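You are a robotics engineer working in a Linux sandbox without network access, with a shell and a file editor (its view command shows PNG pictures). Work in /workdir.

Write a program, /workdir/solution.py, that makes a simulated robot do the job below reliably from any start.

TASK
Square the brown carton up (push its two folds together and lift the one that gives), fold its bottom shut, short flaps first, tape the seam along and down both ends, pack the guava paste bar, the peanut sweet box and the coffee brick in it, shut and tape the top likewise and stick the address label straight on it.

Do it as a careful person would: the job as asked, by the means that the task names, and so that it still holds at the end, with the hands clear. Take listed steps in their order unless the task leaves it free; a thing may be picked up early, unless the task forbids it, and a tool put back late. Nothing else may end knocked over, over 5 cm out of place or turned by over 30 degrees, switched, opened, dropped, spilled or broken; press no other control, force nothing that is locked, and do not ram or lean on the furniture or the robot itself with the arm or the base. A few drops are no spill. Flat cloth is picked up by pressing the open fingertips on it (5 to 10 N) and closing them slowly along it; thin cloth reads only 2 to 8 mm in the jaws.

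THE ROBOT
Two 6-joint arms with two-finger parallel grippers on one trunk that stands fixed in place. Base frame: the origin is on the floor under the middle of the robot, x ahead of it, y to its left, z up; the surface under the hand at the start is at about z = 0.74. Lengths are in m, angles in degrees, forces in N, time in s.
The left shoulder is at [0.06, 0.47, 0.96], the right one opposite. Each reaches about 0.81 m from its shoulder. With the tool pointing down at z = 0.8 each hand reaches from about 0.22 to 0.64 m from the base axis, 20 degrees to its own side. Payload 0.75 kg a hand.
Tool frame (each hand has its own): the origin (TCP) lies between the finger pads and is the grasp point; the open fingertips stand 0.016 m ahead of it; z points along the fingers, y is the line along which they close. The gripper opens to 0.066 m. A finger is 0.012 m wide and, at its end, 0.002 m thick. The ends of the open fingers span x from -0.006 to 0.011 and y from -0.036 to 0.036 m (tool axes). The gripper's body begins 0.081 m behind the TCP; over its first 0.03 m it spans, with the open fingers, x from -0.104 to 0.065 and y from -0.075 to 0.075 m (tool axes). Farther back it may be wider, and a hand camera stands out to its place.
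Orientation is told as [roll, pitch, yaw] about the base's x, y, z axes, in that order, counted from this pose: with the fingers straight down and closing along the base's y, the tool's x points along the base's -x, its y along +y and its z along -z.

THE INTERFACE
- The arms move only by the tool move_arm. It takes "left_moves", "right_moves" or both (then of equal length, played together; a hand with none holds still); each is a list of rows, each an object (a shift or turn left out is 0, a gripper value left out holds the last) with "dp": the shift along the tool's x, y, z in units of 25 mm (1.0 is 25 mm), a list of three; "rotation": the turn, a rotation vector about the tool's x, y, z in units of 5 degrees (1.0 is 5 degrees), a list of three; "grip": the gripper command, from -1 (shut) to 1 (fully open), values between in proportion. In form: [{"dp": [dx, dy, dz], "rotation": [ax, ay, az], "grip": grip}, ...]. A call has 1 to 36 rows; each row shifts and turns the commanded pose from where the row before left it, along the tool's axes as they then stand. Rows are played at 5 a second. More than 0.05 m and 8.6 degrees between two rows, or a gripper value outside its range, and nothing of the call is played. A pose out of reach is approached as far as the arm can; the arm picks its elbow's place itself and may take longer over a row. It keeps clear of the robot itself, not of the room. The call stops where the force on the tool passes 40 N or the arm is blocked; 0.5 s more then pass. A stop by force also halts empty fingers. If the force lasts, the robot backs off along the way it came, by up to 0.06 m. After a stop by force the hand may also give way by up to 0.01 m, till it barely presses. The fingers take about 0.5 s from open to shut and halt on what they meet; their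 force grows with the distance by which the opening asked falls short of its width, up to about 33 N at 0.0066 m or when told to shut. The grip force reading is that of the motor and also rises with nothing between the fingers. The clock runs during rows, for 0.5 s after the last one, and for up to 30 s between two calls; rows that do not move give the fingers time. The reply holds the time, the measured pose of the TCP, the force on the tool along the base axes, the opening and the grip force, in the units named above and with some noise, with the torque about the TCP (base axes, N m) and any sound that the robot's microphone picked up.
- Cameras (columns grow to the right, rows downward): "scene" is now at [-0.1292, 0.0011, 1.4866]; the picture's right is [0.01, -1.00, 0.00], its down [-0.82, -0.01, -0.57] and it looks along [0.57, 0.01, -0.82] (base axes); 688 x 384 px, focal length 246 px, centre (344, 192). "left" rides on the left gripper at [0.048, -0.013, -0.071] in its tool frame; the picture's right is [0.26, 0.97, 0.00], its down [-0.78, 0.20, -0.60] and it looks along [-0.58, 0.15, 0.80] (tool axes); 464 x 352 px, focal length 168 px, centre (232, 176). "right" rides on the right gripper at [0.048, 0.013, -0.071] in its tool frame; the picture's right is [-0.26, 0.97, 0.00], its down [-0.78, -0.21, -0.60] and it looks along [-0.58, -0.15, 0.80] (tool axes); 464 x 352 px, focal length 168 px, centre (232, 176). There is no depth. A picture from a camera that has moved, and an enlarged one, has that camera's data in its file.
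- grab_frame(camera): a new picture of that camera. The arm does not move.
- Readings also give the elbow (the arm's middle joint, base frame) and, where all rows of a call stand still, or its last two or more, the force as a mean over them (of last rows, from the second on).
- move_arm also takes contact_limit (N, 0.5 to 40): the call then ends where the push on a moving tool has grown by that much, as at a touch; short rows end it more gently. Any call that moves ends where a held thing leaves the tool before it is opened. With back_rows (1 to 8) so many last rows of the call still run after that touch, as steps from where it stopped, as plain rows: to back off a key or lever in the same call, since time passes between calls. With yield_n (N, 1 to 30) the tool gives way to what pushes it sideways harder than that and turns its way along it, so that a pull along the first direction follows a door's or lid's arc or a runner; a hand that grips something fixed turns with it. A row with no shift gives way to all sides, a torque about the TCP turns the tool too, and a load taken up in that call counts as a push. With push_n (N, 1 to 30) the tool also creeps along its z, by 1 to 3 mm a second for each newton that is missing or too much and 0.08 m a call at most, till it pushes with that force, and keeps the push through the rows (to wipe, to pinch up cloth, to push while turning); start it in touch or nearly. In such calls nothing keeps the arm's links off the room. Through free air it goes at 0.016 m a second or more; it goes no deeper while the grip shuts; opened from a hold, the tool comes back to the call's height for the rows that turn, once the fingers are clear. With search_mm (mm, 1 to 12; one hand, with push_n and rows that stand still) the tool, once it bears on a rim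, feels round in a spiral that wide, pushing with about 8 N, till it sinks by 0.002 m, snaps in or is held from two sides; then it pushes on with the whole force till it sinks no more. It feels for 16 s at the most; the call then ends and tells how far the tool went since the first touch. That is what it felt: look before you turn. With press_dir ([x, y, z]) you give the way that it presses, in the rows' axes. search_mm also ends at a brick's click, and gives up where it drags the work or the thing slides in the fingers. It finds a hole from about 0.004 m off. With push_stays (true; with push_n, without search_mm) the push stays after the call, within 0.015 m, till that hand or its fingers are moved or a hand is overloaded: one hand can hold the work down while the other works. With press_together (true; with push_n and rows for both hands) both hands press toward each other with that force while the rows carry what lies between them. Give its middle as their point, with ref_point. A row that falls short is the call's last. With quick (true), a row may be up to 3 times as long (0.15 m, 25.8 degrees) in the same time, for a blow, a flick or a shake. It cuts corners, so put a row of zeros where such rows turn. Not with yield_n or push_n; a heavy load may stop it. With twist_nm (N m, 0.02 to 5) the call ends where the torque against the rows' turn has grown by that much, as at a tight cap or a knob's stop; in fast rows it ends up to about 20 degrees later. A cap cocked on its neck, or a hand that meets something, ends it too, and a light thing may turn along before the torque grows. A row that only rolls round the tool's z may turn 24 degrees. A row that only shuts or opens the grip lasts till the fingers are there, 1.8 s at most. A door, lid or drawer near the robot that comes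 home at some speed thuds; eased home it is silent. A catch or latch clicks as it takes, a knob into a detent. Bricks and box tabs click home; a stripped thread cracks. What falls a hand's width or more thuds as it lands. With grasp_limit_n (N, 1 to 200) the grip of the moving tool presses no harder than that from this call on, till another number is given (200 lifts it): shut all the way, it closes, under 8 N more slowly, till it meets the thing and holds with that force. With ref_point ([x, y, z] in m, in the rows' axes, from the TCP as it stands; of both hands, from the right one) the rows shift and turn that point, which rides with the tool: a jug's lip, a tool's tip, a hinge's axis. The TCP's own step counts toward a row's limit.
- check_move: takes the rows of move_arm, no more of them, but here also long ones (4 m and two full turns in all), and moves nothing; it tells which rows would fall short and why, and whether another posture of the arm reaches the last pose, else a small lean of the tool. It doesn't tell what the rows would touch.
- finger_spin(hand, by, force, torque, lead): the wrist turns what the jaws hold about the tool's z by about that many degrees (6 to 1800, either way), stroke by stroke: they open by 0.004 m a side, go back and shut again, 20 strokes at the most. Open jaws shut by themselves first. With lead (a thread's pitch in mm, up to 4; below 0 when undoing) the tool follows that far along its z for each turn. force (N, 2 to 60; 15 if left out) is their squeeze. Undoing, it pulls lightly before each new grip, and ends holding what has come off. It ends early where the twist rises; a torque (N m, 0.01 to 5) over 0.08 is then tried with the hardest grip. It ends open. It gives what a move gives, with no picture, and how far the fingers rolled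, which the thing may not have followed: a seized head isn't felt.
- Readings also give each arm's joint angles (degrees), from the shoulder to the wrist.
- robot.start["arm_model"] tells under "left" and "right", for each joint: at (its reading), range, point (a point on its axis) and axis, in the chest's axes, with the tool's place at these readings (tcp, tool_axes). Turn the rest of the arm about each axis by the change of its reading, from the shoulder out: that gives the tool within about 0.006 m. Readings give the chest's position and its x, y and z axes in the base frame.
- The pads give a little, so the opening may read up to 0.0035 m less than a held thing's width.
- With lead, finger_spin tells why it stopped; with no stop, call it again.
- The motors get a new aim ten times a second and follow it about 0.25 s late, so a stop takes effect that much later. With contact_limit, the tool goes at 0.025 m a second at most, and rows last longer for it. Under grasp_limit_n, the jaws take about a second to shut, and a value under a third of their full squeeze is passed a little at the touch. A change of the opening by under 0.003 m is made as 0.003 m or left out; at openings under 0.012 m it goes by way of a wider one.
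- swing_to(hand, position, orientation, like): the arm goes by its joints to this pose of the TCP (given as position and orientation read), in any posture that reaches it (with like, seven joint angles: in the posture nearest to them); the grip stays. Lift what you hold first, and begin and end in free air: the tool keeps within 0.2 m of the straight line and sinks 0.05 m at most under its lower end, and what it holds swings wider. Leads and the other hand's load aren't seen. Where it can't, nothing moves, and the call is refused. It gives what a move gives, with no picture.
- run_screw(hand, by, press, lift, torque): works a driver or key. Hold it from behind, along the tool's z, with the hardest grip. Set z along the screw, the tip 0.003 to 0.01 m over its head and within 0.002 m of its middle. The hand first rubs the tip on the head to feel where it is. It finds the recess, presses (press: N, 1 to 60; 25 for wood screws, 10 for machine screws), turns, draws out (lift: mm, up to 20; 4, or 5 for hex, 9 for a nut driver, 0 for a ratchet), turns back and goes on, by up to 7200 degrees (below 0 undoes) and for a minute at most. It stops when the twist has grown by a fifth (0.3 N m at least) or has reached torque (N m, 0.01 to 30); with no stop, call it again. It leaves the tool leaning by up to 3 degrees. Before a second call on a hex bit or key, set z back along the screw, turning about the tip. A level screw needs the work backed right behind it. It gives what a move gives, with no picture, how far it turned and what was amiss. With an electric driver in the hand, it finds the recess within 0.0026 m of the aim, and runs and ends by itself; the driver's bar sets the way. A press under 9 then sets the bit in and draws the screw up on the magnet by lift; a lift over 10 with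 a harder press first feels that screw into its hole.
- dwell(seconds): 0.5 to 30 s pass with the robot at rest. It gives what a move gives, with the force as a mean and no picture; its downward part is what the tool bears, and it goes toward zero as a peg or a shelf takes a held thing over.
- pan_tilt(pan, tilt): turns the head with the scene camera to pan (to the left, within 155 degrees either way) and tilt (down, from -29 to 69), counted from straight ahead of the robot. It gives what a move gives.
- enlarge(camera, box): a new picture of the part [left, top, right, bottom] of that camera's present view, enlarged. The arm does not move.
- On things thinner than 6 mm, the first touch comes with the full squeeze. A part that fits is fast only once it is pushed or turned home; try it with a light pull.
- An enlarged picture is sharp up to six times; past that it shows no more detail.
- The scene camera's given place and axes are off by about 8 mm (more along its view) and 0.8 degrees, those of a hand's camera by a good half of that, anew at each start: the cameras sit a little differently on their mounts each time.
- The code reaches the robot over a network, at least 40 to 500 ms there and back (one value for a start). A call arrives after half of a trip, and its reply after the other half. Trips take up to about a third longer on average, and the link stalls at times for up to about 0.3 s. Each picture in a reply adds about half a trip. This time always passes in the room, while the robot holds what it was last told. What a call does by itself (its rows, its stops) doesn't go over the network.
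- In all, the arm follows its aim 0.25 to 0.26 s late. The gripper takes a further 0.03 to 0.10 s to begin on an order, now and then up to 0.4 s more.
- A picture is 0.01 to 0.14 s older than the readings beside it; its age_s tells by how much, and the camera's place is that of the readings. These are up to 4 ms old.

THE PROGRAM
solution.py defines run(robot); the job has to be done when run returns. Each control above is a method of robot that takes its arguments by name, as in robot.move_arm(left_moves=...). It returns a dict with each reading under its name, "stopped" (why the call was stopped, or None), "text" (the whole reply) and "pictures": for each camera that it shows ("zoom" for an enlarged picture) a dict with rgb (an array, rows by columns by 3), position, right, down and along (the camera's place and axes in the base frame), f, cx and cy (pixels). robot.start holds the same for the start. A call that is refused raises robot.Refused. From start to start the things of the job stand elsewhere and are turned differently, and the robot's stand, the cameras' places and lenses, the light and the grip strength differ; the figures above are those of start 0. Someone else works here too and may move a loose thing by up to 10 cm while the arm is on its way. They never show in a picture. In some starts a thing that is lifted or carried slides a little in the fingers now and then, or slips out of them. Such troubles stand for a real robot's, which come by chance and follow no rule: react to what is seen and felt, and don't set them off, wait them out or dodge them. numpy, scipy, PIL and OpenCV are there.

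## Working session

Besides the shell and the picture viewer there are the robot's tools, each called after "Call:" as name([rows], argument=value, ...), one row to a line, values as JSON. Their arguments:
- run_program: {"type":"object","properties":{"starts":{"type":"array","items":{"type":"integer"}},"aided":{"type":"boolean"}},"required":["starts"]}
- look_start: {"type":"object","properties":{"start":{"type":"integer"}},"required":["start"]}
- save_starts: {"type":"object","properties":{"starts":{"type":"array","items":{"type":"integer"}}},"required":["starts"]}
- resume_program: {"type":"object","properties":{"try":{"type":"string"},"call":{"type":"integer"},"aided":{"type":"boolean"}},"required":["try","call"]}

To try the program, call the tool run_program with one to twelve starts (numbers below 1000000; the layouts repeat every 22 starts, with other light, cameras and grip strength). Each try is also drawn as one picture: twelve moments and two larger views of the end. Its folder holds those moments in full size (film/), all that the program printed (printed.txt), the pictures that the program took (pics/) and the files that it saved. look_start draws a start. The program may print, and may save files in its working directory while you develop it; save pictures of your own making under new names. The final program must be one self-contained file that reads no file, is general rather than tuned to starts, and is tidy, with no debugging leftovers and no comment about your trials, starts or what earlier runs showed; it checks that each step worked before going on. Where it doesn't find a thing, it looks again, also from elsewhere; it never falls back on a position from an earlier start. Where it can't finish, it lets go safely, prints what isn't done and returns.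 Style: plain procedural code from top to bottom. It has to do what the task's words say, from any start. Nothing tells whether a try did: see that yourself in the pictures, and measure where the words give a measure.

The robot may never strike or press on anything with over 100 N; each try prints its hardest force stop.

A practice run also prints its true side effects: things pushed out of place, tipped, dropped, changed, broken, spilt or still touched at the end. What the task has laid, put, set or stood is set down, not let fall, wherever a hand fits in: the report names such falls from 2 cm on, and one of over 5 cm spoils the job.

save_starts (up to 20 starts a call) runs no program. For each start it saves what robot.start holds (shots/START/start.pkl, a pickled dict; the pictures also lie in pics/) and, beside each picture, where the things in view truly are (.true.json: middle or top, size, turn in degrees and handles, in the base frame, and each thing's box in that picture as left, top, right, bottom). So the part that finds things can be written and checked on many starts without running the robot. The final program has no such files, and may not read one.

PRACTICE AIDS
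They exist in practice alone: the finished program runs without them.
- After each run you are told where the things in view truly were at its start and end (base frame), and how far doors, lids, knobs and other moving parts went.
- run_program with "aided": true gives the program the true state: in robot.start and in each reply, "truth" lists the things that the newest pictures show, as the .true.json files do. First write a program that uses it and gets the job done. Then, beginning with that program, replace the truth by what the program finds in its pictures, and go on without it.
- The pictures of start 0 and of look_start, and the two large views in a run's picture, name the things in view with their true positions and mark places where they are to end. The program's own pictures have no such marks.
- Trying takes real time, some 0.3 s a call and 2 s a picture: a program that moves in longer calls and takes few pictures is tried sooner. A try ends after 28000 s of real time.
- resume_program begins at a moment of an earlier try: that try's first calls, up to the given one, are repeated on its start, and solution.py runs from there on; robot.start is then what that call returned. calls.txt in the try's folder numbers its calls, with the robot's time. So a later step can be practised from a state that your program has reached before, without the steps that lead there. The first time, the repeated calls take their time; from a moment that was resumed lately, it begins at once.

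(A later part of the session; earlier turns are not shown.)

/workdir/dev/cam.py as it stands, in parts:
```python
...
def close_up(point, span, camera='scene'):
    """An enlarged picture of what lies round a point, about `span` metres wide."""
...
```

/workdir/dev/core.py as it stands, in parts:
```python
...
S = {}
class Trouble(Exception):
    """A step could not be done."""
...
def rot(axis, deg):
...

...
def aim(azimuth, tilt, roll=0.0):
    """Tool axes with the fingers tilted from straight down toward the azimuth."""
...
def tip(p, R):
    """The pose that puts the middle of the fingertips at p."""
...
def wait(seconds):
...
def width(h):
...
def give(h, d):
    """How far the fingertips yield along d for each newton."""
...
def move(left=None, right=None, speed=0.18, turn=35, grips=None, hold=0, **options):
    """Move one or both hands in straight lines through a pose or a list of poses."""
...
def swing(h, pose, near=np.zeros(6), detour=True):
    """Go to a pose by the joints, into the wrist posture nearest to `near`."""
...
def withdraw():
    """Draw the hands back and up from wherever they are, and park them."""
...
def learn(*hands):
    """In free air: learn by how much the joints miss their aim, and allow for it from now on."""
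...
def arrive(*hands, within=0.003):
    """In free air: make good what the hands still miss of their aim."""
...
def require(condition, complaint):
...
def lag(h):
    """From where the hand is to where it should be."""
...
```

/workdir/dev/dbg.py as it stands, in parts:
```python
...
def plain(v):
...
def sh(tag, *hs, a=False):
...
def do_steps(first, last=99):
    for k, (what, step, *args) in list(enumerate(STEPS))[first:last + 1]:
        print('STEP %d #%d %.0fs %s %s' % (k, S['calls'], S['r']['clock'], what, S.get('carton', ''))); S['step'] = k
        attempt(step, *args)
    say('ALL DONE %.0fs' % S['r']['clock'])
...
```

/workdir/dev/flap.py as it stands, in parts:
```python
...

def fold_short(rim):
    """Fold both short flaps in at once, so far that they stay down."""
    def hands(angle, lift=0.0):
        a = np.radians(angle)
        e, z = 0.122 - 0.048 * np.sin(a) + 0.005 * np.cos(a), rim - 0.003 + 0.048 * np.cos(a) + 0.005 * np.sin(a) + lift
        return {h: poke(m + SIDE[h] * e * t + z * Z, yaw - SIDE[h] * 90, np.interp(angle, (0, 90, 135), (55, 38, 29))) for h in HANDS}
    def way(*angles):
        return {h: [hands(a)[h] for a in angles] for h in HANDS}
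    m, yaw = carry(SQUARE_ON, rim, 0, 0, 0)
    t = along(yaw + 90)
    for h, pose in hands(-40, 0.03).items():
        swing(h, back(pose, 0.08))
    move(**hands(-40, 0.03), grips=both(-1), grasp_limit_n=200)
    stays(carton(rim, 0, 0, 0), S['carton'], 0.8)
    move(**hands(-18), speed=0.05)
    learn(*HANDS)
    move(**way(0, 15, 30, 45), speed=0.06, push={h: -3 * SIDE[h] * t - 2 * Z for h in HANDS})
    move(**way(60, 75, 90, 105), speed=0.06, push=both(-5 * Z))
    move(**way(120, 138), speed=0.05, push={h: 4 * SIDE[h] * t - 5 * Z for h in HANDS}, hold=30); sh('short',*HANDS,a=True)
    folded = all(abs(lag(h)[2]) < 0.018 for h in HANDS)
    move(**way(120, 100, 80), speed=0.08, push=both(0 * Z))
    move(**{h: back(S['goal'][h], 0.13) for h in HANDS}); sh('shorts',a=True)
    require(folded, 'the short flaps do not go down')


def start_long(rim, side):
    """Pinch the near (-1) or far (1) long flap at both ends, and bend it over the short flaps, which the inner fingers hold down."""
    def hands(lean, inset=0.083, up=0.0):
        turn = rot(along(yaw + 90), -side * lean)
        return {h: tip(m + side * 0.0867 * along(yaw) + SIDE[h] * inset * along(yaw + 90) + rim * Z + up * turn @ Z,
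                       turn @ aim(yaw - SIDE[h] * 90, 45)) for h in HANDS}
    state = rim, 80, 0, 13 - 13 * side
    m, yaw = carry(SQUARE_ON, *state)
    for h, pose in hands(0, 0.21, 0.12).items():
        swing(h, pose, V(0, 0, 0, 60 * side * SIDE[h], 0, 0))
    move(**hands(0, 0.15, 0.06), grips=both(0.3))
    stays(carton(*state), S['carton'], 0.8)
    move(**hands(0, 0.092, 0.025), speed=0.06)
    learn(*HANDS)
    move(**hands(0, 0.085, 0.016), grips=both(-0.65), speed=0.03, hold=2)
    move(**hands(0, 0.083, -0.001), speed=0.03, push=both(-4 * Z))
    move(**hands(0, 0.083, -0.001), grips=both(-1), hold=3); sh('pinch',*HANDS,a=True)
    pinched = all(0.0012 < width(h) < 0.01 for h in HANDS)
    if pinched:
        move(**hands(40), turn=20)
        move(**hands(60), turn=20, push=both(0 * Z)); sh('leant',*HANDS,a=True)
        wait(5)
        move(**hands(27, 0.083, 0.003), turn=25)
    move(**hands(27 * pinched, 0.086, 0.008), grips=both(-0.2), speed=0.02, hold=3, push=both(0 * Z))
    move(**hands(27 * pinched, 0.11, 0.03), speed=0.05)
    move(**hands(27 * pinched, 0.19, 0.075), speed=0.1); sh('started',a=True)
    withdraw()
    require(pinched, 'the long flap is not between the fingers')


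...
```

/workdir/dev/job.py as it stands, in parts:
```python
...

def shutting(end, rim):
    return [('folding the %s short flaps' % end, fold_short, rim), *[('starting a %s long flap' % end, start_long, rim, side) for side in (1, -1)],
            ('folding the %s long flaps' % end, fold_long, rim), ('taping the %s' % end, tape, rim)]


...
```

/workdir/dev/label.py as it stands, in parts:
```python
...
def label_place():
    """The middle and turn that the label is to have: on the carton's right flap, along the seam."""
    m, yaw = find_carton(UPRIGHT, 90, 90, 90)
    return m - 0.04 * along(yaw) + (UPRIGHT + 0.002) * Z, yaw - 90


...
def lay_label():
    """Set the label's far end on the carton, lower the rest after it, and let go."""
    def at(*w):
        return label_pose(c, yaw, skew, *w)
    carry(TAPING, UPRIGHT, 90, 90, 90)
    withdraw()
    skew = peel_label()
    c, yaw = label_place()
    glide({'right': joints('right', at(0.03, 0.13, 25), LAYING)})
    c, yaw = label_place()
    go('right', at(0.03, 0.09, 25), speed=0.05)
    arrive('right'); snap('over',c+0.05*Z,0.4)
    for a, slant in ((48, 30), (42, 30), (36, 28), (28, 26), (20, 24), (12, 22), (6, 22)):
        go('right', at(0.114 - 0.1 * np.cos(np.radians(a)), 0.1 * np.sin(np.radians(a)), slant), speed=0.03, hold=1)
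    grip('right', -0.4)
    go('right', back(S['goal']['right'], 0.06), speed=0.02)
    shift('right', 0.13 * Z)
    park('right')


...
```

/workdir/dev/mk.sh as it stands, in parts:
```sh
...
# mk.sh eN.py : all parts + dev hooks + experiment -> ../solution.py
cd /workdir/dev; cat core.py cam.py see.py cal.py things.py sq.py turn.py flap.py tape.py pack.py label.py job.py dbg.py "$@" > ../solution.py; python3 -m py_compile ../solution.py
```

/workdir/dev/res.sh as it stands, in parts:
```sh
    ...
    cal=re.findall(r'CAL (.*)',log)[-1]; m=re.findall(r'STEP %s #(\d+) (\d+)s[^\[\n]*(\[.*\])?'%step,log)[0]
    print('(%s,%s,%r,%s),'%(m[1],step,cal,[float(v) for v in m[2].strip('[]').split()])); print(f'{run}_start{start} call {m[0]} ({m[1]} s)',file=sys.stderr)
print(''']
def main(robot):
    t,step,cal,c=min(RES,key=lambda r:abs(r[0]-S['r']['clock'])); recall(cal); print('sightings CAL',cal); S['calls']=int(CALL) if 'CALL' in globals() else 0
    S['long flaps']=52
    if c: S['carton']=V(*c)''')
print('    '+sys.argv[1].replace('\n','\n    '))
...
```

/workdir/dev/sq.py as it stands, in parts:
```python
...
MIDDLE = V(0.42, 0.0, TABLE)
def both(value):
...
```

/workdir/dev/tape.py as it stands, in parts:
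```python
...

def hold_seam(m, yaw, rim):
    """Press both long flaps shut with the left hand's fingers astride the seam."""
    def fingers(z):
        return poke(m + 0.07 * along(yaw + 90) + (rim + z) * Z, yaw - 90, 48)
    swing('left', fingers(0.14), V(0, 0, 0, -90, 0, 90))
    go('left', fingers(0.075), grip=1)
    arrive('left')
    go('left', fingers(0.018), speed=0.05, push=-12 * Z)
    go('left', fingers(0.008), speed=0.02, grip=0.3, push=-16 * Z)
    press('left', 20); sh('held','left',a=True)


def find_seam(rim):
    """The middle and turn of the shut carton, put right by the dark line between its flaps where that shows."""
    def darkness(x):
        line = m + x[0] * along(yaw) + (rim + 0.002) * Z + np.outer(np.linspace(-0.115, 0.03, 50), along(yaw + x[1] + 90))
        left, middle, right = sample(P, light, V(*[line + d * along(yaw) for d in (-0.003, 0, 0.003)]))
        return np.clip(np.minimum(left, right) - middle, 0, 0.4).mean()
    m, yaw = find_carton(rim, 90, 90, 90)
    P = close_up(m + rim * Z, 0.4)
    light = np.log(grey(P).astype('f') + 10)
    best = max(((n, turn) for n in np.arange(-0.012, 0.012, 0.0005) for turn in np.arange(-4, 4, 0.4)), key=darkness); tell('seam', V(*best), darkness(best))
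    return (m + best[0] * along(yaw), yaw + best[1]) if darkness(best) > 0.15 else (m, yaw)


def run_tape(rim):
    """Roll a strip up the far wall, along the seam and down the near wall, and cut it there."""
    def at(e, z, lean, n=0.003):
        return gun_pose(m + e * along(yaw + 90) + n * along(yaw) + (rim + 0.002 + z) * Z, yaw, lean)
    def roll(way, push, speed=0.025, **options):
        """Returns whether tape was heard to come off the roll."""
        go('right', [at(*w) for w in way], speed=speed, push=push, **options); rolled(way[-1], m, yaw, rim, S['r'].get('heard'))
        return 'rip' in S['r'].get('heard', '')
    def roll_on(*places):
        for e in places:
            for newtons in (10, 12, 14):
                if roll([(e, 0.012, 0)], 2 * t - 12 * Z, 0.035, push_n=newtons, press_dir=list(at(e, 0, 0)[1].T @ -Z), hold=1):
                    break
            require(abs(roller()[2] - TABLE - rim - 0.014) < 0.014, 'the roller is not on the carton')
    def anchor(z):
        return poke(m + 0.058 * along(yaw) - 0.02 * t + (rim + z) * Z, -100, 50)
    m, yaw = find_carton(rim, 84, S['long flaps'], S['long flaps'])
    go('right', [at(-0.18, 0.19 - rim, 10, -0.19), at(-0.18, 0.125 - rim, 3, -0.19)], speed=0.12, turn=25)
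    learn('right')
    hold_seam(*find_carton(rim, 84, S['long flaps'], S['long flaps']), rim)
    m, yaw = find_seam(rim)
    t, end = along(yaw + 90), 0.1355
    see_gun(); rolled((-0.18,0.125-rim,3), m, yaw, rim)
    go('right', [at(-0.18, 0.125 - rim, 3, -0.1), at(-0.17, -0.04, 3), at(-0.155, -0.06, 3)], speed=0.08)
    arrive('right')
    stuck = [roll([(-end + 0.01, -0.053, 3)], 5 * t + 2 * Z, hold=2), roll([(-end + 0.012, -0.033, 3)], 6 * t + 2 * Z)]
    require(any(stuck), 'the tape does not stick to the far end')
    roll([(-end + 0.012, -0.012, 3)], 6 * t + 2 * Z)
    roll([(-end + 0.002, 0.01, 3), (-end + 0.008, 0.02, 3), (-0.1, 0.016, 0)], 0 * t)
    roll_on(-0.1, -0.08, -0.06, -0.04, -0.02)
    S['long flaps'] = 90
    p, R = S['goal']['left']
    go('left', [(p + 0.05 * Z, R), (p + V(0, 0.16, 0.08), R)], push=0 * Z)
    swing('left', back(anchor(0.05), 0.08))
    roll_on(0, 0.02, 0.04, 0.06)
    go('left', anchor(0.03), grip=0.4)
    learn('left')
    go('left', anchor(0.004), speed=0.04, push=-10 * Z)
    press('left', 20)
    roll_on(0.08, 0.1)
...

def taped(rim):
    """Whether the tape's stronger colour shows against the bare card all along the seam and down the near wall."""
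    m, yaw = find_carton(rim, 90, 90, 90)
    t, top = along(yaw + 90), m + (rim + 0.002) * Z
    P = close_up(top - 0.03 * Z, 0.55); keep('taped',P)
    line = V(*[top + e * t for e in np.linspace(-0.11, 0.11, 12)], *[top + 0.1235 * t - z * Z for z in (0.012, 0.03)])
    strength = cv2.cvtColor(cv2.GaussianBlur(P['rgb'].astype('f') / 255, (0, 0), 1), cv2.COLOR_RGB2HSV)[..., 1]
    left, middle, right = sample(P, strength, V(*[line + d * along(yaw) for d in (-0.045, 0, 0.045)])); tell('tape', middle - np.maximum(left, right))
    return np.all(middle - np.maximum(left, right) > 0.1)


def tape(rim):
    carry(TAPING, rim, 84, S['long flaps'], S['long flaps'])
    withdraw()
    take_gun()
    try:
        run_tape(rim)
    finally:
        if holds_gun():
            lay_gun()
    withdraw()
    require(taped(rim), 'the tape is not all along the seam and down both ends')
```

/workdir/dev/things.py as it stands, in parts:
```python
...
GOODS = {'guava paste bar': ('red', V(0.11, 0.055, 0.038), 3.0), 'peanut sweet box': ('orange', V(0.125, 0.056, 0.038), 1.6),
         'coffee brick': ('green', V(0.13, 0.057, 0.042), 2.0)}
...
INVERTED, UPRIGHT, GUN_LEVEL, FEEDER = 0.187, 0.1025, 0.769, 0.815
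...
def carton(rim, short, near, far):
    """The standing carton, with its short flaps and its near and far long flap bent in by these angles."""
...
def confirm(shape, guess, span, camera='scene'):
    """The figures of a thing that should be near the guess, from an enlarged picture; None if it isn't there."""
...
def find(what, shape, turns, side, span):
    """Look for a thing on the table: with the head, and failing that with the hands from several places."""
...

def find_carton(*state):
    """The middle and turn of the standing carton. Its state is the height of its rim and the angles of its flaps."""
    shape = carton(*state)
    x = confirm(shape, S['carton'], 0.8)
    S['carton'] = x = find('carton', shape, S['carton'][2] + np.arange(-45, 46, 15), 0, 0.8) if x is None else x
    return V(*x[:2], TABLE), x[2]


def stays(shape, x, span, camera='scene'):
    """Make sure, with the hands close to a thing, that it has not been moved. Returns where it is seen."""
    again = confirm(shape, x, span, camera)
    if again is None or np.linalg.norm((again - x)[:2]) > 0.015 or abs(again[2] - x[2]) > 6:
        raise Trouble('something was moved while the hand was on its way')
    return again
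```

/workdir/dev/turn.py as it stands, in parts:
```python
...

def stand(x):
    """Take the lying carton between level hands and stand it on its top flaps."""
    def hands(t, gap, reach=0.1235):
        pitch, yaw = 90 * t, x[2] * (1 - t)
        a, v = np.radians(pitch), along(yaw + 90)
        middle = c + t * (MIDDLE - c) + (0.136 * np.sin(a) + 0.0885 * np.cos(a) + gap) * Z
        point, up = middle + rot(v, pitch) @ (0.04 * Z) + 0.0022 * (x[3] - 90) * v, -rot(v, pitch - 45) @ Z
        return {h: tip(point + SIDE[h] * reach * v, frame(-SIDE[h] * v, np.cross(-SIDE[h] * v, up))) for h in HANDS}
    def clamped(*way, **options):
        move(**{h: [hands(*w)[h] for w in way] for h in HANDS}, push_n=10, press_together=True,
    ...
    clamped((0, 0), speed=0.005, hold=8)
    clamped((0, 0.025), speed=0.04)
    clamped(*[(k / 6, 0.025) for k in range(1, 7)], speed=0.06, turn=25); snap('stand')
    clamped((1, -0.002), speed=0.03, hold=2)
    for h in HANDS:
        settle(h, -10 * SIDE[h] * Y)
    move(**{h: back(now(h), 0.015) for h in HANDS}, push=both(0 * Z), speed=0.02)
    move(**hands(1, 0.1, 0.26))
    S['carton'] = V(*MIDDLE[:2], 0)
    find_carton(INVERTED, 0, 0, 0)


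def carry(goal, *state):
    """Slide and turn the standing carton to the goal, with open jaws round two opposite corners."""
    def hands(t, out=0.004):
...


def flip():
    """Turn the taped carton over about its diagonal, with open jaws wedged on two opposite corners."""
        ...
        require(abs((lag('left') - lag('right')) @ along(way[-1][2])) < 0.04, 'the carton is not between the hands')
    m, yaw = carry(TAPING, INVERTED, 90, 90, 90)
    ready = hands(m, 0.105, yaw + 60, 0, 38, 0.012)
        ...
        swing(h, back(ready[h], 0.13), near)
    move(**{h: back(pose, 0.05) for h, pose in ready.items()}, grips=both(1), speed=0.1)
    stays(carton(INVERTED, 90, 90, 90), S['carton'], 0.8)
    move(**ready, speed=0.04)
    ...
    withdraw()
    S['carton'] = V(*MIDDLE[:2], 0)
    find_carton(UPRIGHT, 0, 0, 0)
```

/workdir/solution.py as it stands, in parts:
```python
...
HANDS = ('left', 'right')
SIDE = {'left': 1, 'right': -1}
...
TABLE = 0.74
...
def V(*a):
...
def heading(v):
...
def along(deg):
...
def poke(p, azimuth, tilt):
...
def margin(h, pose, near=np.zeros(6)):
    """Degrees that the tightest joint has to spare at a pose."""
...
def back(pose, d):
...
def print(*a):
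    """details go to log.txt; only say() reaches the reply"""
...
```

```bash
cd /workdir/dev; cat > k38.py <<'E'
exec(open('off.py').read())
SQUARE_ON, TAPING = V(0.42, 0.0, 0), V(0.41, -0.04, 63)
def cage(h,x,corner,off,tilt,out=0.004):
    n, e = corner*SIDE[h] * along(x[2]), SIDE[h] * along(x[2] + 90)
    azimuth=heading(-n-e)+off; across=along(azimuth+90)
    c = V(*x[:2], TABLE + 0.082) + (0.0885 + out) * n + (0.1235 + out) * e
    return poke(c - 0.033 * (abs(across @ n) * n + abs(across @ e) * e), azimuth, tilt)
def spare(h,x,corner,off,tilt,b): 
    p=cage(h,x,corner,off,tilt); return min(margin(h,p),margin(h,back(p,b)))
for yaw in (-10,0,20,50,63,80):
    print('yaw',yaw,'  (rows x=.34...52, cols y=.14..-.14)  present | short back-off | + offsets | + other diagonal')
    for x in np.arange(0.34,0.53,0.03):
        rows=['']*4
        for y in np.arange(0.14,-0.141,-0.028):
            X_=V(x,y,yaw); nom={'left':18-0.2*yaw,'right':18-0.3*yaw}; tl={'left':56,'right':46}
            def code(ok): return '#' if all(ok) else 'l' if ok[0] else 'r' if ok[1] else '.'
            rows[0]+=code([spare(h,X_,1,nom[h],tl[h],0.14)>-2 for h in HANDS])
            rows[1]+=code([spare(h,X_,1,nom[h],tl[h],0.05)>-2 for h in HANDS])
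            best=lambda c:[max(spare(h,X_,c,o,tl[h],0.05) for o in (-20,0,20))>-2 for h in HANDS]
            rows[2]+=code(best(1)); rows[3]+='#' if all(best(1)) or all(best(-1)) else '.'
        print('%.2f'%x,' | '.join(rows))
E
python3 k38.py; grep -l "the long flaps are stuck" old/*.py ../runs/056*/solution.py; grep -A32 "^def fold_long" ../runs/056_start5/solution.py; cut -c1-170 ../runs/056_start5/printed.txt | head -30
```

```text
yaw -10   (rows x=.34...52, cols y=.14..-.14)  present | short back-off | + offsets | + other diagonal
0.34 ##########l | ##########l | ########### | ###########
0.37 #########rr | #########rr | #########rr | ###########
0.40 #####rrrrrr | ########rrr | ########rrr | ###########
0.43 rrrrrrrrrrr | #####rrrrrr | #####rrrrrr | ###########
0.46 rrrrrrrrrrr | rrrrrrrrrrr | rrrrrrrrrrr | ###########
0.49 rrrrrrrrrrr | rrrrrrrrrrr | rrrrrrrrrrr | .##########
0.52 rrrrrrrrrrr | rrrrrrrrrrr | rrrrrrrrrrr | ...########
yaw 0   (rows x=.34...52, cols y=.14..-.14)  present | short back-off | + offsets | + other diagonal
0.34 ########### | ########### | ########### | ###########
0.37 ########### | ########### | ########### | ###########
0.40 ########### | ########### | ########### | ###########
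0.43 #########rr | #########rr | ##########r | ###########
0.46 ####rrrrrrr | #######rrrr | ########rrr | ###########
0.49 rrrrrrrrrrr | ###rrrrrrrr | #####rrrrrr | #####.#####
0.52 rrrrrrrrrrr | rrrrrrrrrrr | rrrrrrrrrrr | ...........
yaw 20   (rows x=.34...52, cols y=.14..-.14)  present | short back-off | + offsets | + other diagonal
0.34 ########### | ########### | ########### | ###########
0.37 ########### | ########### | ########### | ###########
0.40 ########### | ########### | ########### | ###########
0.43 ########### | ########### | ########### | ###########
0.46 ########### | ########### | ########### | ###########
0.49 ########### | ########### | ########### | ###########
0.52 ##########r | ##########r | ########### | ###########
yaw 50   (rows x=.34...52, cols y=.14..-.14)  present | short back-off | + offsets | + other diagonal
0.34 ########### | ########### | ########### | ###########
0.37 ########### | ########### | ########### | ###########
0.40 ########### | ########### | ########### | ###########
0.43 ########### | ########### | ########### | ###########
0.46 ########### | ########### | ########### | ###########
0.49 ########### | ########### | ########### | ###########
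0.52 ll######### | ll######### | ########### | ###########
yaw 63   (rows x=.34...52, cols y=.14..-.14)  present | short back-off | + offsets | + other diagonal
0.34 rrrr####### | ########### | ########### | ###########
0.37 ########### | ########### | ########### | ###########
0.40 ########### | ########### | ########### | ###########
0.43 ########### | ########### | ########### | ###########
0.46 ll######### | ll######### | ########### | ###########
0.49 lll######## | lll######## | ########### | ###########
0.52 lllllllllll | llllll##### | l########## | .##########
yaw 80   (rows x=.34...52, cols y=.14..-.14)  present | short back-off | + offsets | + other diagonal
0.34 rrrr####### | rr######### | ########### | ###########
0.37 .rrr####### | .########## | ########### | ###########
0.40 ...######## | lll######## | ########### | ###########
0.43 ..lllll#### | lllll###### | l########## | .##########
0.46 lllllllllll | llllllll### | lll######## | ...########
0.49 lllllllllll | lllllllllll | lllll###### | .....######
0.52 lllllllllll | lllllllllll | lllllllll## | .........##
old/flap.py
../runs/056_start5/solution.py
def fold_long(m, yaw, rim):
    """Fold both long flaps in at once, pushing as hard as it takes."""
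    def normal(h, angle):
        return rot(along(yaw + 90), -SIDE[h] * angle) @ (-SIDE[h] * along(yaw))
    def hands(angle, out=0.0):
        poses = {}
        for h, azimuth in (('left', -100), ('right', 88)):
            r = np.interp(angle, (45, 90), (0.073, 0.062)) * (rot(along(yaw + 90), -SIDE[h] * angle) @ Z)
            poses[h] = poke(m + SIDE[h] * 0.087 * along(yaw) + rim * Z + r - (0.005 + out) * normal(h, angle), azimuth, 55)
        return poses
    move(**hands(0, 0.04), grips=dict.fromkeys(HANDS, -1))
    move(**hands(0, 0.015), speed=0.05)
    learn(*HANDS)
    f = 4
    for angle in (12, 22, 30, 38, 48, 60, 75, 90):
        for _ in range(4):
            move(**hands(angle), speed=0.03, hold=1, push={h: f * normal(h, angle) for h in HANDS}); sh('fold%d f%.0f'%(angle,f),*HANDS,a=True)
            short = sum(lag(h) @ normal(h, angle) for h in HANDS)
            f = np.clip(f + np.clip(short / sum(give(h, normal(h, angle)) for h in HANDS), -3, 4), 3, 20)
            if short < 0.012:
                break
        else:
            raise Trouble('the long flaps are stuck')
    snap('long',m+rim*Z,4)
    take(S['robot'].dwell(seconds=6))
    move(**{h: [hands(a)[h] for a in (75, 60, 45, 30)] for h in HANDS}, speed=0.06, push=dict.fromkeys(HANDS, 0 * Z)); sh('back',*HANDS,a=True); snap('back',m+rim*Z,4)
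def main(robot):
    m,yaw=box_truth((V(0.394,0.018,0.74),57)); rim=0.187
    move(**{h:(S['goal'][h][0]+0.06*Z,S['goal'][h][1]) for h in HANDS})
    fold_long(m,yaw,rim)
fold12 f4 237s |l 437 94 1010 lag 1,1,-1 F6,-1,-2 |r 354 -61 1008 lag -2,2,0 F-7,-6,0 bbf=8 fbf=9 lbf=84 rbf=82 lw=89 rw=89 in[397, 18, 921] -33.0
fold22 f4 238s |l 436 88 1009 lag -4,-3,-3 F10,1,-0 |r 361 -52 1006 lag -2,4,-1 F-6,-9,1 bbf=12 fbf=16 lbf=84 rbf=82 btf=1 lw=89 rw=89 in[398, 18, 921] -33.0
fold30 f6 239s |l 432 82 1004 lag -6,-6,-3 F4,7,2 |r 367 -44 1002 lag -3,3,-1 F-8,-12,3 bbf=18 fbf=23 lbf=84 rbf=83 btf=2 lw=90 rw=90 in[399, 19, 921] -33.0
fold38 f9 241s |l 437 83 997 lag -15,-14,-0 F3,12,5 |r 371 -36 1001 lag -2,3,-4 F-10,-15,8 bbf=20 fbf=26 lbf=85 rbf=83 btf=4 ftf=-2 lw=90 rw=90 in[401, 23, 921] -33.0
fold38 f13 242s |l 432 79 995 lag -11,-10,1 F4,11,5 |r 371 -35 999 lag -3,2,-3 F-9,-11,8 bbf=24 fbf=28 lbf=85 rbf=84 btf=3 ftf=-1 lw=90 rw=90 in[400, 21, 921] -33.0
fold48 f17 243s |l 404 52 983 lag 12,9,5 F7,3,6 |r 375 -27 982 lag -2,1,6 F-6,-9,3 bbf=44 fbf=51 lbf=88 rbf=87 ftf=2 lw=90 rw=90 in[388, 9, 921] -27.0
fold60 f14 244s |l 400 46 973 lag 13,9,2 F5,-1,8 |r 378 -20 972 lag -1,0,2 F-5,-4,4 bbf=56 fbf=60 lbf=88 rbf=88 ftf=2 lw=90 rw=90 in[388, 9, 921] -27.0
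fold75 f11 246s |l 396 42 958 lag 14,9,0 F0,-3,9 |r 380 -15 959 lag -0,-1,-1 F-1,-1,6 bbf=71 fbf=72 lbf=89 rbf=89 ftf=1 lw=90 rw=90 in[388, 9, 921] -27.0
fold90 f10 248s |l 411 54 941 lag -1,-3,-0 F4,-1,9 |r 377 -18 938 lag 3,3,3 F0,-0,6 bbf=86 fbf=88 lbf=90 rbf=90 btf=2 lw=90 rw=90 in[388, 11, 921] -27.0
back 256s |l 427 79 1003 lag -1,-2,-1 F2,-2,-5 |r 364 -43 1002 lag 0,2,0 F5,6,-2 bbf=51 fbf=52 lbf=88 rbf=88 btf=1 lw=90 rw=90 in[389, 11, 921] -27.0
```

```bash
cd /workdir/dev; mkdir -p old/r109; cp *.py old/r109/; python3 - <<'E'
import re
s=open('things.py').read()
a=s.index('def find_carton'); b=s.index('def stays')
s=s[:a]+'''def standing():
    """The shape of the standing carton, as far as it has been folded."""
    return carton(S['rim'], S['short'], S['near'], S['far'])


def find_carton():
    """The middle and turn of the standing carton."""
    x = confirm(standing(), S['carton'], 0.8)
    S['carton'] = x = find('carton', standing(), S['carton'][2] + np.arange(-45, 46, 15), 0, 0.8) if x is None else x
    return V(*x[:2], TABLE), x[2]


'''+s[b:]
open('things.py','w').write(s)

s=open('turn.py').read()
s=s.replace("""    S['carton'] = V(*MIDDLE[:2], 0)
    find_carton(INVERTED, 0, 0, 0)""","""    S.update(carton=SQUARE_ON, rim=INVERTED, short=0, near=0, far=0)
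    find_carton()""")
s=s.replace("""    S['carton'] = V(*MIDDLE[:2], 0)
    find_carton(UPRIGHT, 0, 0, 0)""","""    S.update(carton=SQUARE_ON, rim=UPRIGHT, short=0, near=0, far=0)
    find_carton()""")
s=s.replace("carry(TAPING, INVERTED, 90, 90, 90)","carry(TAPING)").replace("stays(carton(INVERTED, 90, 90, 90), S['carton'], 0.8)","stays(standing(), S['carton'], 0.8)")
a=s.index('def carry'); b=s.index('def flip')
s=s[:a]+'''def cage(x, diagonal, out):
    """Both hands' open jaws round opposite corners of the carton; on diagonal 1 the left hand has the farther one."""
    poses = {}
    for h in HANDS:
        n, e = diagonal * SIDE[h] * along(x[2]), SIDE[h] * along(x[2] + 90)
        tilt, ease = (56, 0.2) if diagonal == SIDE[h] else (46, 0.3)
        azimuth = heading(-n - e) + 18 * diagonal - ease * x[2]
        corner, across = V(*x[:2], TABLE + 0.082) + (0.0885 + out) * n + (0.1235 + out) * e, along(azimuth + 90)
        poses[h] = poke(corner - 0.033 * (abs(across @ n) * n + abs(across @ e) * e), azimuth, tilt)
    return poses


def drawn_back(poses, d):
    return {h: back(pose, d) for h, pose in poses.items()}


def carry(goal):
    """Slide and turn the standing carton to the goal, unless it is there. Returns its middle and turn."""
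    def spare(diagonal):
        return min(0, *[margin(h, pose) + 2 for h, pose in drawn_back(cage(start, diagonal, 0.01), 0.12).items()])
    for _ in range(5):
        found, start = find_carton(), S['carton']
        if np.linalg.norm((goal - start)[:2]) < 0.018 and abs(goal[2] - start[2]) < 6:
            return found
        diagonal = max((1, -1), key=spare)
        end = goal if diagonal > 0 else V(0.405, 0, 0)
        for h, pose in drawn_back(cage(start, diagonal, 0.01), 0.12).items():
            swing(h, pose)
        move(**drawn_back(cage(start, diagonal, 0.01), 0.06), grips=both(1))
        stays(standing(), start, 0.8)
        move(**cage(start, diagonal, 0.01), speed=0.05)
        learn(*HANDS)
        move(**{h: [cage(x, diagonal, 0.004)[h] for x in np.linspace(start, end, 7)] for h in HANDS}, speed=0.06, hold=1)
        S['carton'] = end
        arrive(*HANDS); sh('carried',*HANDS,a=True)
        move(**drawn_back(cage(end, diagonal, 0.01), 0.12))
    raise Trouble('the carton does not go where it should')


'''+s[b:]
s=s.replace("\ndef stand(x):","\nSQUARE_ON, TAPING = V(0.42, 0.0, 0), V(0.41, -0.04, 63)\n\n\ndef stand(x):")
s=s.replace("move(**{h: back(pose, 0.05) for h, pose in ready.items()}, grips=both(1), speed=0.1)","move(**drawn_back(ready, 0.05), grips=both(1), speed=0.1)")
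open('turn.py','w').write(s)

s=open('flap.py').read()
s=s.replace("SQUARE_ON, TAPING = V(0.42, 0.0, 0), V(0.41, -0.04, 63)\n\n\n","")
s=s.replace("def fold_short(rim):","def fold_short():").replace("    m, yaw = carry(SQUARE_ON, rim, 0, 0, 0)\n    t = along(yaw + 90)","    (m, yaw), rim = carry(SQUARE_ON), S['rim']\n    t = along(yaw + 90)")
s=s.replace("stays(carton(rim, 0, 0, 0), S['carton'], 0.8)","stays(standing(), S['carton'], 0.8)")
s=s.replace("""    move(**{h: back(S['goal'][h], 0.13) for h in HANDS}); sh('shorts',a=True)
""","""    move(**drawn_back(S['goal'], 0.13)); sh('shorts',a=True)
    S['short'] = 84 if rim == INVERTED else 77
""")
a=s.index('def start_long')
s=s[:a]+'''def start_long():
    """Pinch the near long flap at both ends, and bend it over the short flaps, which the inner fingers hold down."""
    def hands(lean, inset=0.083, up=0.0):
        turn = rot(along(yaw + 90), lean)
        return {h: tip(m - 0.0867 * along(yaw) + SIDE[h] * inset * along(yaw + 90) + S['rim'] * Z + up * turn @ Z,
                       turn @ aim(yaw - SIDE[h] * 90, 45)) for h in HANDS}
    m, yaw = carry(SQUARE_ON)
    for h, pose in hands(0, 0.21, 0.12).items():
        swing(h, pose, V(0, 0, 0, -60 * SIDE[h], 0, 0))
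    move(**hands(0, 0.15, 0.06), grips=both(0.3))
    stays(standing(), S['carton'], 0.8)
    move(**hands(0, 0.092, 0.025), speed=0.06)
    learn(*HANDS)
    move(**hands(0, 0.085, 0.016), grips=both(-0.65), speed=0.03, hold=2)
    move(**hands(0, 0.083, -0.001), speed=0.03, push=both(-4 * Z))
    move(**hands(0, 0.083, -0.001), grips=both(-1), hold=3); sh('pinch',*HANDS,a=True)
    pinched = all(0.0012 < width(h) < 0.01 for h in HANDS)
    if pinched:
        move(**hands(40), turn=20)
        move(**hands(58), turn=20, push=both(0 * Z)); sh('leant',*HANDS,a=True)
        wait(5)
        move(**hands(27, 0.083, 0.003), turn=25)
        S.update(short=84, near=26)
    move(**hands(27 * pinched, 0.086, 0.008), grips=both(-0.2), speed=0.02, hold=3, push=both(0 * Z))
    move(**hands(27 * pinched, 0.11, 0.03), speed=0.05)
    move(**hands(27 * pinched, 0.19, 0.075), speed=0.1); sh('started',a=True)
    withdraw()
    require(pinched, 'the long flap is not between the fingers')


def fold_long():
    """Fold both long flaps in at once, pushing as hard as it takes. They would jam on short flaps that stand too high."""
    def turn(h, angle):
        return rot(along(yaw + 90), -SIDE[h] * np.interp(angle, (0, 60, 90), (S['far' if h == 'left' else 'near'] * 0.8, 60, 90)))
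    def inward(h, angle):
        return turn(h, angle) @ (-SIDE[h] * along(yaw))
    def hands(angle, out=0.0):
        return {h: poke(m + SIDE[h] * 0.087 * along(yaw) + S['rim'] * Z + np.interp(angle, (45, 90), (0.073, 0.062)) * turn(h, angle) @ Z
                        - (0.005 + out) * inward(h, angle), azimuth, 55) for h, azimuth in zip(HANDS, (-100, 88))}
    def folds(angle):
        nonlocal f
        for _ in range(4):
            move(**hands(angle), speed=0.03, hold=1, push={h: f * inward(h, angle) for h in HANDS}); sh('fold%d f%.0f'%(angle,f),*HANDS,a=True)
            short = sum(lag(h) @ inward(h, angle) for h in HANDS)
            f = np.clip(f + np.clip(short / sum(give(h, inward(h, angle)) for h in HANDS), -3, 4), 3, 20)
            if short < 0.012:
                return True
    if S['short'] < 80:
        start_long()
    (m, yaw), f = carry(TAPING), 4
    for h, pose in drawn_back(hands(0, 0.05), 0.08).items():
        swing(h, pose)
    move(**hands(0, 0.04), grips=both(-1))
    stays(standing(), S['carton'], 0.8)
    move(**hands(0, 0.013), speed=0.05)
    learn(*HANDS)
    if not all(folds(angle) for angle in (12, 22, 30, 38, 48, 60, 75, 90)):
        move(**hands(0, 0.02), speed=0.06, push=both(0 * Z))
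        S['short'] = 77
        raise Trouble('the long flaps are stuck')
    wait(6)
    move(**{h: [hands(a, 0.003)[h] for a in (75, 60, 45, 30)] for h in HANDS}, speed=0.06, push=both(0 * Z))
    S.update(near=52, far=52)
    withdraw(); sh('longs',a=True)
'''
open('flap.py','w').write(s)

s=open('tape.py').read()
s=s.replace("def hold_seam(m, yaw, rim):","def hold_seam():").replace("(rim + z) * Z, yaw - 90, 48)\n    swing(","(S['rim'] + z) * Z, yaw - 90, 48)\n    m, yaw = find_carton()\n    swing(")
s=s.replace("def find_seam(rim):","def find_seam():").replace("    m, yaw = find_carton(rim, 90, 90, 90)\n    P = close_up(m + rim * Z, 0.4)","    x = confirm(carton(S['rim'], 90, 90, 90), S['carton'], 0.8)\n    require(x is not None, 'the carton has shifted')\n    m, yaw = V(*x[:2], TABLE), x[2]\n    P = close_up(m + S['rim'] * Z, 0.4)")
s=s.replace("line = m + x[0] * along(yaw) + (rim + 0.002) * Z","line = m + x[0] * along(yaw) + (S['rim'] + 0.002) * Z")
s=s.replace("def run_tape(rim):","def run_tape():").replace("    m, yaw = find_carton(rim, 84, S['long flaps'], S['long flaps'])\n","    (m, yaw), rim = find_carton(), S['rim']\n")
s=s.replace("hold_seam(*find_carton(rim, 84, S['long flaps'], S['long flaps']), rim)","hold_seam()").replace("find_seam(rim)","find_seam()").replace("    S['long flaps'] = 90\n","    S.update(short=90, near=90, far=90)\n")
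s=s.replace("def taped(rim):","def taped():").replace("m, yaw = find_carton(rim, 90, 90, 90)\n    t, top = along(yaw + 90), m + (rim + 0.002) * Z","m, yaw = find_carton()\n    t, top = along(yaw + 90), m + (S['rim'] + 0.002) * Z")
s=s.replace("def tape(rim):\n    carry(TAPING, rim, 84, S['long flaps'], S['long flaps'])","def tape():\n    carry(TAPING)").replace("run_tape(rim)","run_tape()").replace("taped(rim)","taped()")
open('tape.py','w').write(s)
s=open('pack.py').read()
s=s.replace("find_carton(UPRIGHT, 0, 0, 0)","find_carton()"); open('pack.py','w').write(s)
s=open('label.py').read()
s=s.replace("find_carton(UPRIGHT, 90, 90, 90)","find_carton()").replace("carry(TAPING, UPRIGHT, 90, 90, 90)","carry(TAPING)"); open('label.py','w').write(s)
s=open('job.py').read()
a=s.index('def shutting')
s=s[:a]+'''def shutting(end):
    return [('folding the %s short flaps' % end, fold_short), ('folding the %s long flaps' % end, fold_long), ('taping the ' + end, tape)]


STEPS = [('calibrating', calibrate), ('squaring the carton up', erect), *shutting('bottom'), ('turning the carton over', flip),
         *[('packing the ' + name, pack, name, side) for name, side in zip(GOODS, (-1, 1, 0))],
         *shutting('top'), ('laying the label on', lay_label), ('pressing the label down', press_label)]
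'''
open('job.py','w').write(s)
s=open('dbg.py').read()
s=s.replace("what, S.get('carton', '')))","what, plain([S[k] for k in ('carton','rim','short','near','far','gun place') if k in S])))")
open('dbg.py','w').write(s)
s=open('res.sh').read()
s=s.replace("""r'STEP %s #(\\d+) (\\d+)s[^\\[\\n]*(\\[.*\\])?'%step""","""r'STEP %s #(\\d+) (\\d+)s[^\\[\\n]*(\\[.*\\])?'%step""").replace("[float(v) for v in m[2].strip('[]').split()]","m[2]")
s=s.replace("""    S['long flaps']=52
    if c: S['carton']=V(*c)""","""    S.update(zip(('carton','rim','short','near','far','gun place'),[np.array(v) if isinstance(v,list) else v for v in c]))""")
open('res.sh','w').write(s)
E
cat dry.py; grep -n "rim" tape.py | head -30 | cut -c1-140
```

```text
# python3 dry.py [first last] [starts...] : dry-run ../solution.py on saved layouts: reach margins and clearances
import sys,pickle,collections,glob,json,traceback
exec(open('/workdir/solution.py').read()); exec(open('lay.py').read())
DRY=True
FINGER=lambda w:[V(x*(0.006+0.23*d),s*(w/2+k*(0.002+0.45*d)),TIP-d) for d in (0,0.015,0.03,0.05,0.07) for x in (-1,1) for s in (-1,1) for k in (0,1)]
BODY=[V(x,y,z) for x in (-0.02,0.02) for y in np.linspace(-0.075,0.075,5) for z in (-0.081,-0.111)]+[V(x,y,z) for x in (-0.11,-0.085,-0.06,0.035,0.065) for y in (-0.022,0.022) for z in (-0.081,-0.13)]+[V(0.03*np.cos(a),0.03*np.sin(a),z) for a in np.arange(6)*1.047 for z in (-0.15,-0.2)]
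def boxd(pts,c,R,size):
    d=np.abs((pts-c)@R)-size/2; return (np.linalg.norm(np.maximum(d,0),axis=1)+np.minimum(d.max(1),0)).min()
def obstacles():
    O={}
    for n in GOODS:
        if n in W: O[n[:6]]=(V(*W[n][:2],TABLE+GOODS[n][1][2]/2),rot(Z,W[n][2]),GOODS[n][1])
    if 'gun' in W and not W.get('holding gun'):
        G=rot(Z,W['gun'][2]); c=V(*W['gun'][:2],0.769)
        O['roll']=(c+G@V(0.0355,0.011,0),G,V(0.104,0.058)); O['handle']=(c+G@V(-0.089,-0.017,0),G,V(0.128,0.02,0.03)); O['nose']=(c+G@V(0.11,-0.035,0),G,V(0.09,0.05,0.055))
    O['feeder']=(V(*W['label'][:2],0.777)+0.026*along(W['label'][2]),rot(Z,W['label'][2]),V(0.118,0.12,0.075))
    if 'leaflet' in W: O['leaflet']=(W['leaflet'],rot(Y,32),V(0.01,0.44,0.31))
    if 'carton' in S and S.get('step',0) in (8,9,10) and any(f.name in('pick','draw_near') for f in traceback.extract_stack()): O['carton']=(V(*S['carton'][:2],TABLE+0.094),rot(Z,S['carton'][2]),V(0.177,0.247,0.188))
    return O
def check_reach(h,pose,q):
    Q[h].append([margin(h,pose,q),*q]); pts=pose[0]+np.array(FINGER(WID[h])+BODY)@pose[1].T
    for n,(c,R,size) in obstacles().items():
        if len(size)==2:
            d=np.stack([np.linalg.norm((pts-c)[:,:2],axis=1)-size[0]/2,np.abs((pts-c)[:,2])-size[1]/2],1); d=(np.linalg.norm(np.maximum(d,0),axis=1)+np.minimum(d.max(1),0)).min()
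        else: d=boxd(pts,c,R,size)
        C[h,n]=min(C.get((h,n),1),d)
    C[h,'table']=min(C.get((h,'table'),1),pts[len(pts)-len(BODY):,2].min()-TABLE)
def caller():
    f=[f for f in traceback.extract_stack() if f.name not in ('play','move','go','shift','move_arm','grip','swing','swing_to','glide','press','roll','clamped','carried','caller','park','report')][-1]; return f
def report(kind=''):
    f=caller(); out=[]
    for h,L in Q.items():
        L=np.array(L); i=L[:,0].argmin(); j=np.abs(np.diff(L[:,4])).max() if len(L)>1 else 0
        if L[i,0]<LIM or j>25: out.append('%s m=%.0f q=%s dq4=%.0f'%(h[0],L[i,0],L[i,1:].round().astype(int),j))
    for (h,n),d in C.items():
        if d<GAP and not (f.name in('pick','draw_near','place') and n==W.get('item','')[:6]) and not (f.name in ('take_gun','lay_gun') and n=='handle'): out.append('%s-%s %.0f'%(h[0],n,1000*d))
    if out: OUT.append('%s:%d%s %s'%(f.name,f.lineno,kind,' | '.join(out)))
    Q.clear(); C.clear()
class Fake:
    start=pickle.load(open('/workdir/shots/5/start.pkl','rb'))
    class Refused(Exception): pass
    def reply(s):
        r=dict(S['r']); r['stopped']=None; r.pop('truth',None)
        for h in HANDS:
            p,R=S['goal'][h]; r[h+'_position']=list(p); r[h+'_orientation']=list(Rot.from_matrix(R@DOWN).as_euler('xyz',degrees=True)); r[h+'_joint angles']=list(np.insert(S['q'][h]*SENSE[h],2,0)); r[h+'_gripper_width']=WID[h]
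        return r
    def move_arm(s,**k):
        f=caller()
        for h in HANDS:
            g=k.get(h+'_moves',[{}])[-1].get('grip')
            if g is not None:
                WID[h]=0.033*(g+1)
                if g==-1: WID[h]={'pick':0.055,'take_gun':0.02,'start_long':0.003}.get(f.name,0)
                if f.name=='take_gun' and g==-1: W['holding gun']=1
                if f.name=='pick' and g==-1: W.pop(W['item'])
        report()
        if f.name=='lay_gun' and WID['right']>0.04: W['holding gun']=0
        return s.reply()
    def swing_to(s,hand,position,orientation,like):
        q=np.delete(like,2)*SENSE[hand]; S['q'][hand]=q; S['goal'][hand]=forward(hand,q); check_reach(hand,S['goal'][hand],q); report('(swing)'); return s.reply()
    def __getattr__(s,n): return lambda **k: s.reply()
Q=collections.defaultdict(list); C={}; LIM=3; GAP=0.004
for n in ('sh','snap','arrive','picture','learn','tell','see_gun','require','close_up','print','say'): globals()[n]=lambda *a,**k:None
def find(what,*a):
    if what in GOODS: W['item']=what
    return W[{'tape gun':'gun','carton':'tube'}.get(what,what)].copy()
def stays(shape,x,*a): return x
def confirm(shape,x,*a): return x
def find_carton(*a): return V(*S['carton'][:2],TABLE),S['carton'][2]
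def tape_shows(*a): return 1
def wrapped(name,after):
    old=globals()[name]
    def new(*a): r=old(*a); after(*a); return r
    globals()[name]=new
wrapped('slide_flat',lambda a,b:(OUT.append('slide %s -> %s'%(a.round(3),b.round(3))),W.update(tube=b)))
wrapped('overbend',lambda:W.update(tube=V(0.42,0,0,90)))
wrapped('draw_near',lambda n,x:(W.update({n:V(*(SHOULDER['left'][:2]+0.52*unit(x[:2]-SHOULDER['left'][:2])),x[2])}),OUT.append('drawn %s spare %.0f'%(n[:6],grasp_for(W[n])[0]))))
src=open('turn.py').read(); exec(compile(src.replace("        arrive(*HANDS); sh('carried'","        S['carton']=goal; sh('carried'"),'turn','exec'))
src=open('sq.py').read(); exec(src[src.index('def open_up'):src.index('def overbend')].replace('angle == 36 and','False and'))
STEPS=[(w,globals()[f.__name__],*a) for w,f,*a in STEPS]
args=list(map(int,sys.argv[1:])); first,last=args[:2] or (1,99); common=collections.Counter(); ALL={}
for s in args[2:] or range(22):
    T0=layout(s); OUT=[]; WID={h:0.066 for h in HANDS}
    W={n:V(*T0[n]['centre'][:2],T0[n]['yaw']) for n in GOODS}; g=T0.get('red tape gun',{'centre':(0.45,-0.33),'yaw':0}); W['gun']=V(*g['centre'][:2],g['yaw']); l=T0['address label']; W['label']=V(*l['centre'][:2],wrap(l['yaw']+90,180)); W['tube']=V(*T0['c'][0][:2],T0['c'][1])
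    if abs(T0['leaflet']['centre'][1])<0.2: W['leaflet']=V(*T0['leaflet']['centre'])
    S.clear(); begin(Fake()); park(*HANDS); S['carton']=SQUARE_ON if first<14 else TAPING
    try: do_steps(first,last)
    except Exception as e: OUT.append('ERR %r %s'%(e,where(e)))
    ALL[s]=OUT; common.update(set(OUT))
print=builtins.print
print('COMMON',*[o for o,n in common.items() if n>len(ALL)/2],sep='\n  ')
for s,OUT in ALL.items(): print(s,' ;; '.join(dict.fromkeys(o for o in OUT if common[o]<=len(ALL)/2)))
96:        return poke(m + 0.07 * along(yaw + 90) + (S['rim'] + z) * Z, yaw - 90, 48)
109:        line = m + x[0] * along(yaw) + (S['rim'] + 0.002) * Z + np.outer(np.linspace(-0.115, 0.03, 50), along(yaw + x[1] + 90))
112:    x = confirm(carton(S['rim'], 90, 90, 90), S['carton'], 0.8)
115:    P = close_up(m + S['rim'] * Z, 0.4)
124:        return gun_pose(m + e * along(yaw + 90) + n * along(yaw) + (rim + 0.002 + z) * Z, yaw, lean)
127:        go('right', [at(*w) for w in way], speed=speed, push=push, **options); rolled(way[-1], m, yaw, rim, S['r'].get('heard'))
134:            require(abs(roller()[2] - TABLE - rim - 0.014) < 0.014, 'the roller is not on the carton')
136:        return poke(m + 0.058 * along(yaw) - 0.02 * t + (rim + z) * Z, -100, 50)
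137:    (m, yaw), rim = find_carton(), S['rim']
138:    go('right', [at(-0.18, 0.19 - rim, 10, -0.19), at(-0.18, 0.125 - rim, 3, -0.19)], speed=0.12, turn=25)
143:    see_gun(); rolled((-0.18,0.125-rim,3), m, yaw, rim)
144:    go('right', [at(-0.18, 0.125 - rim, 3, -0.1), at(-0.17, -0.04, 3), at(-0.155, -0.06, 3)], speed=0.08)
177:    t, top = along(yaw + 90), m + (S['rim'] + 0.002) * Z
```

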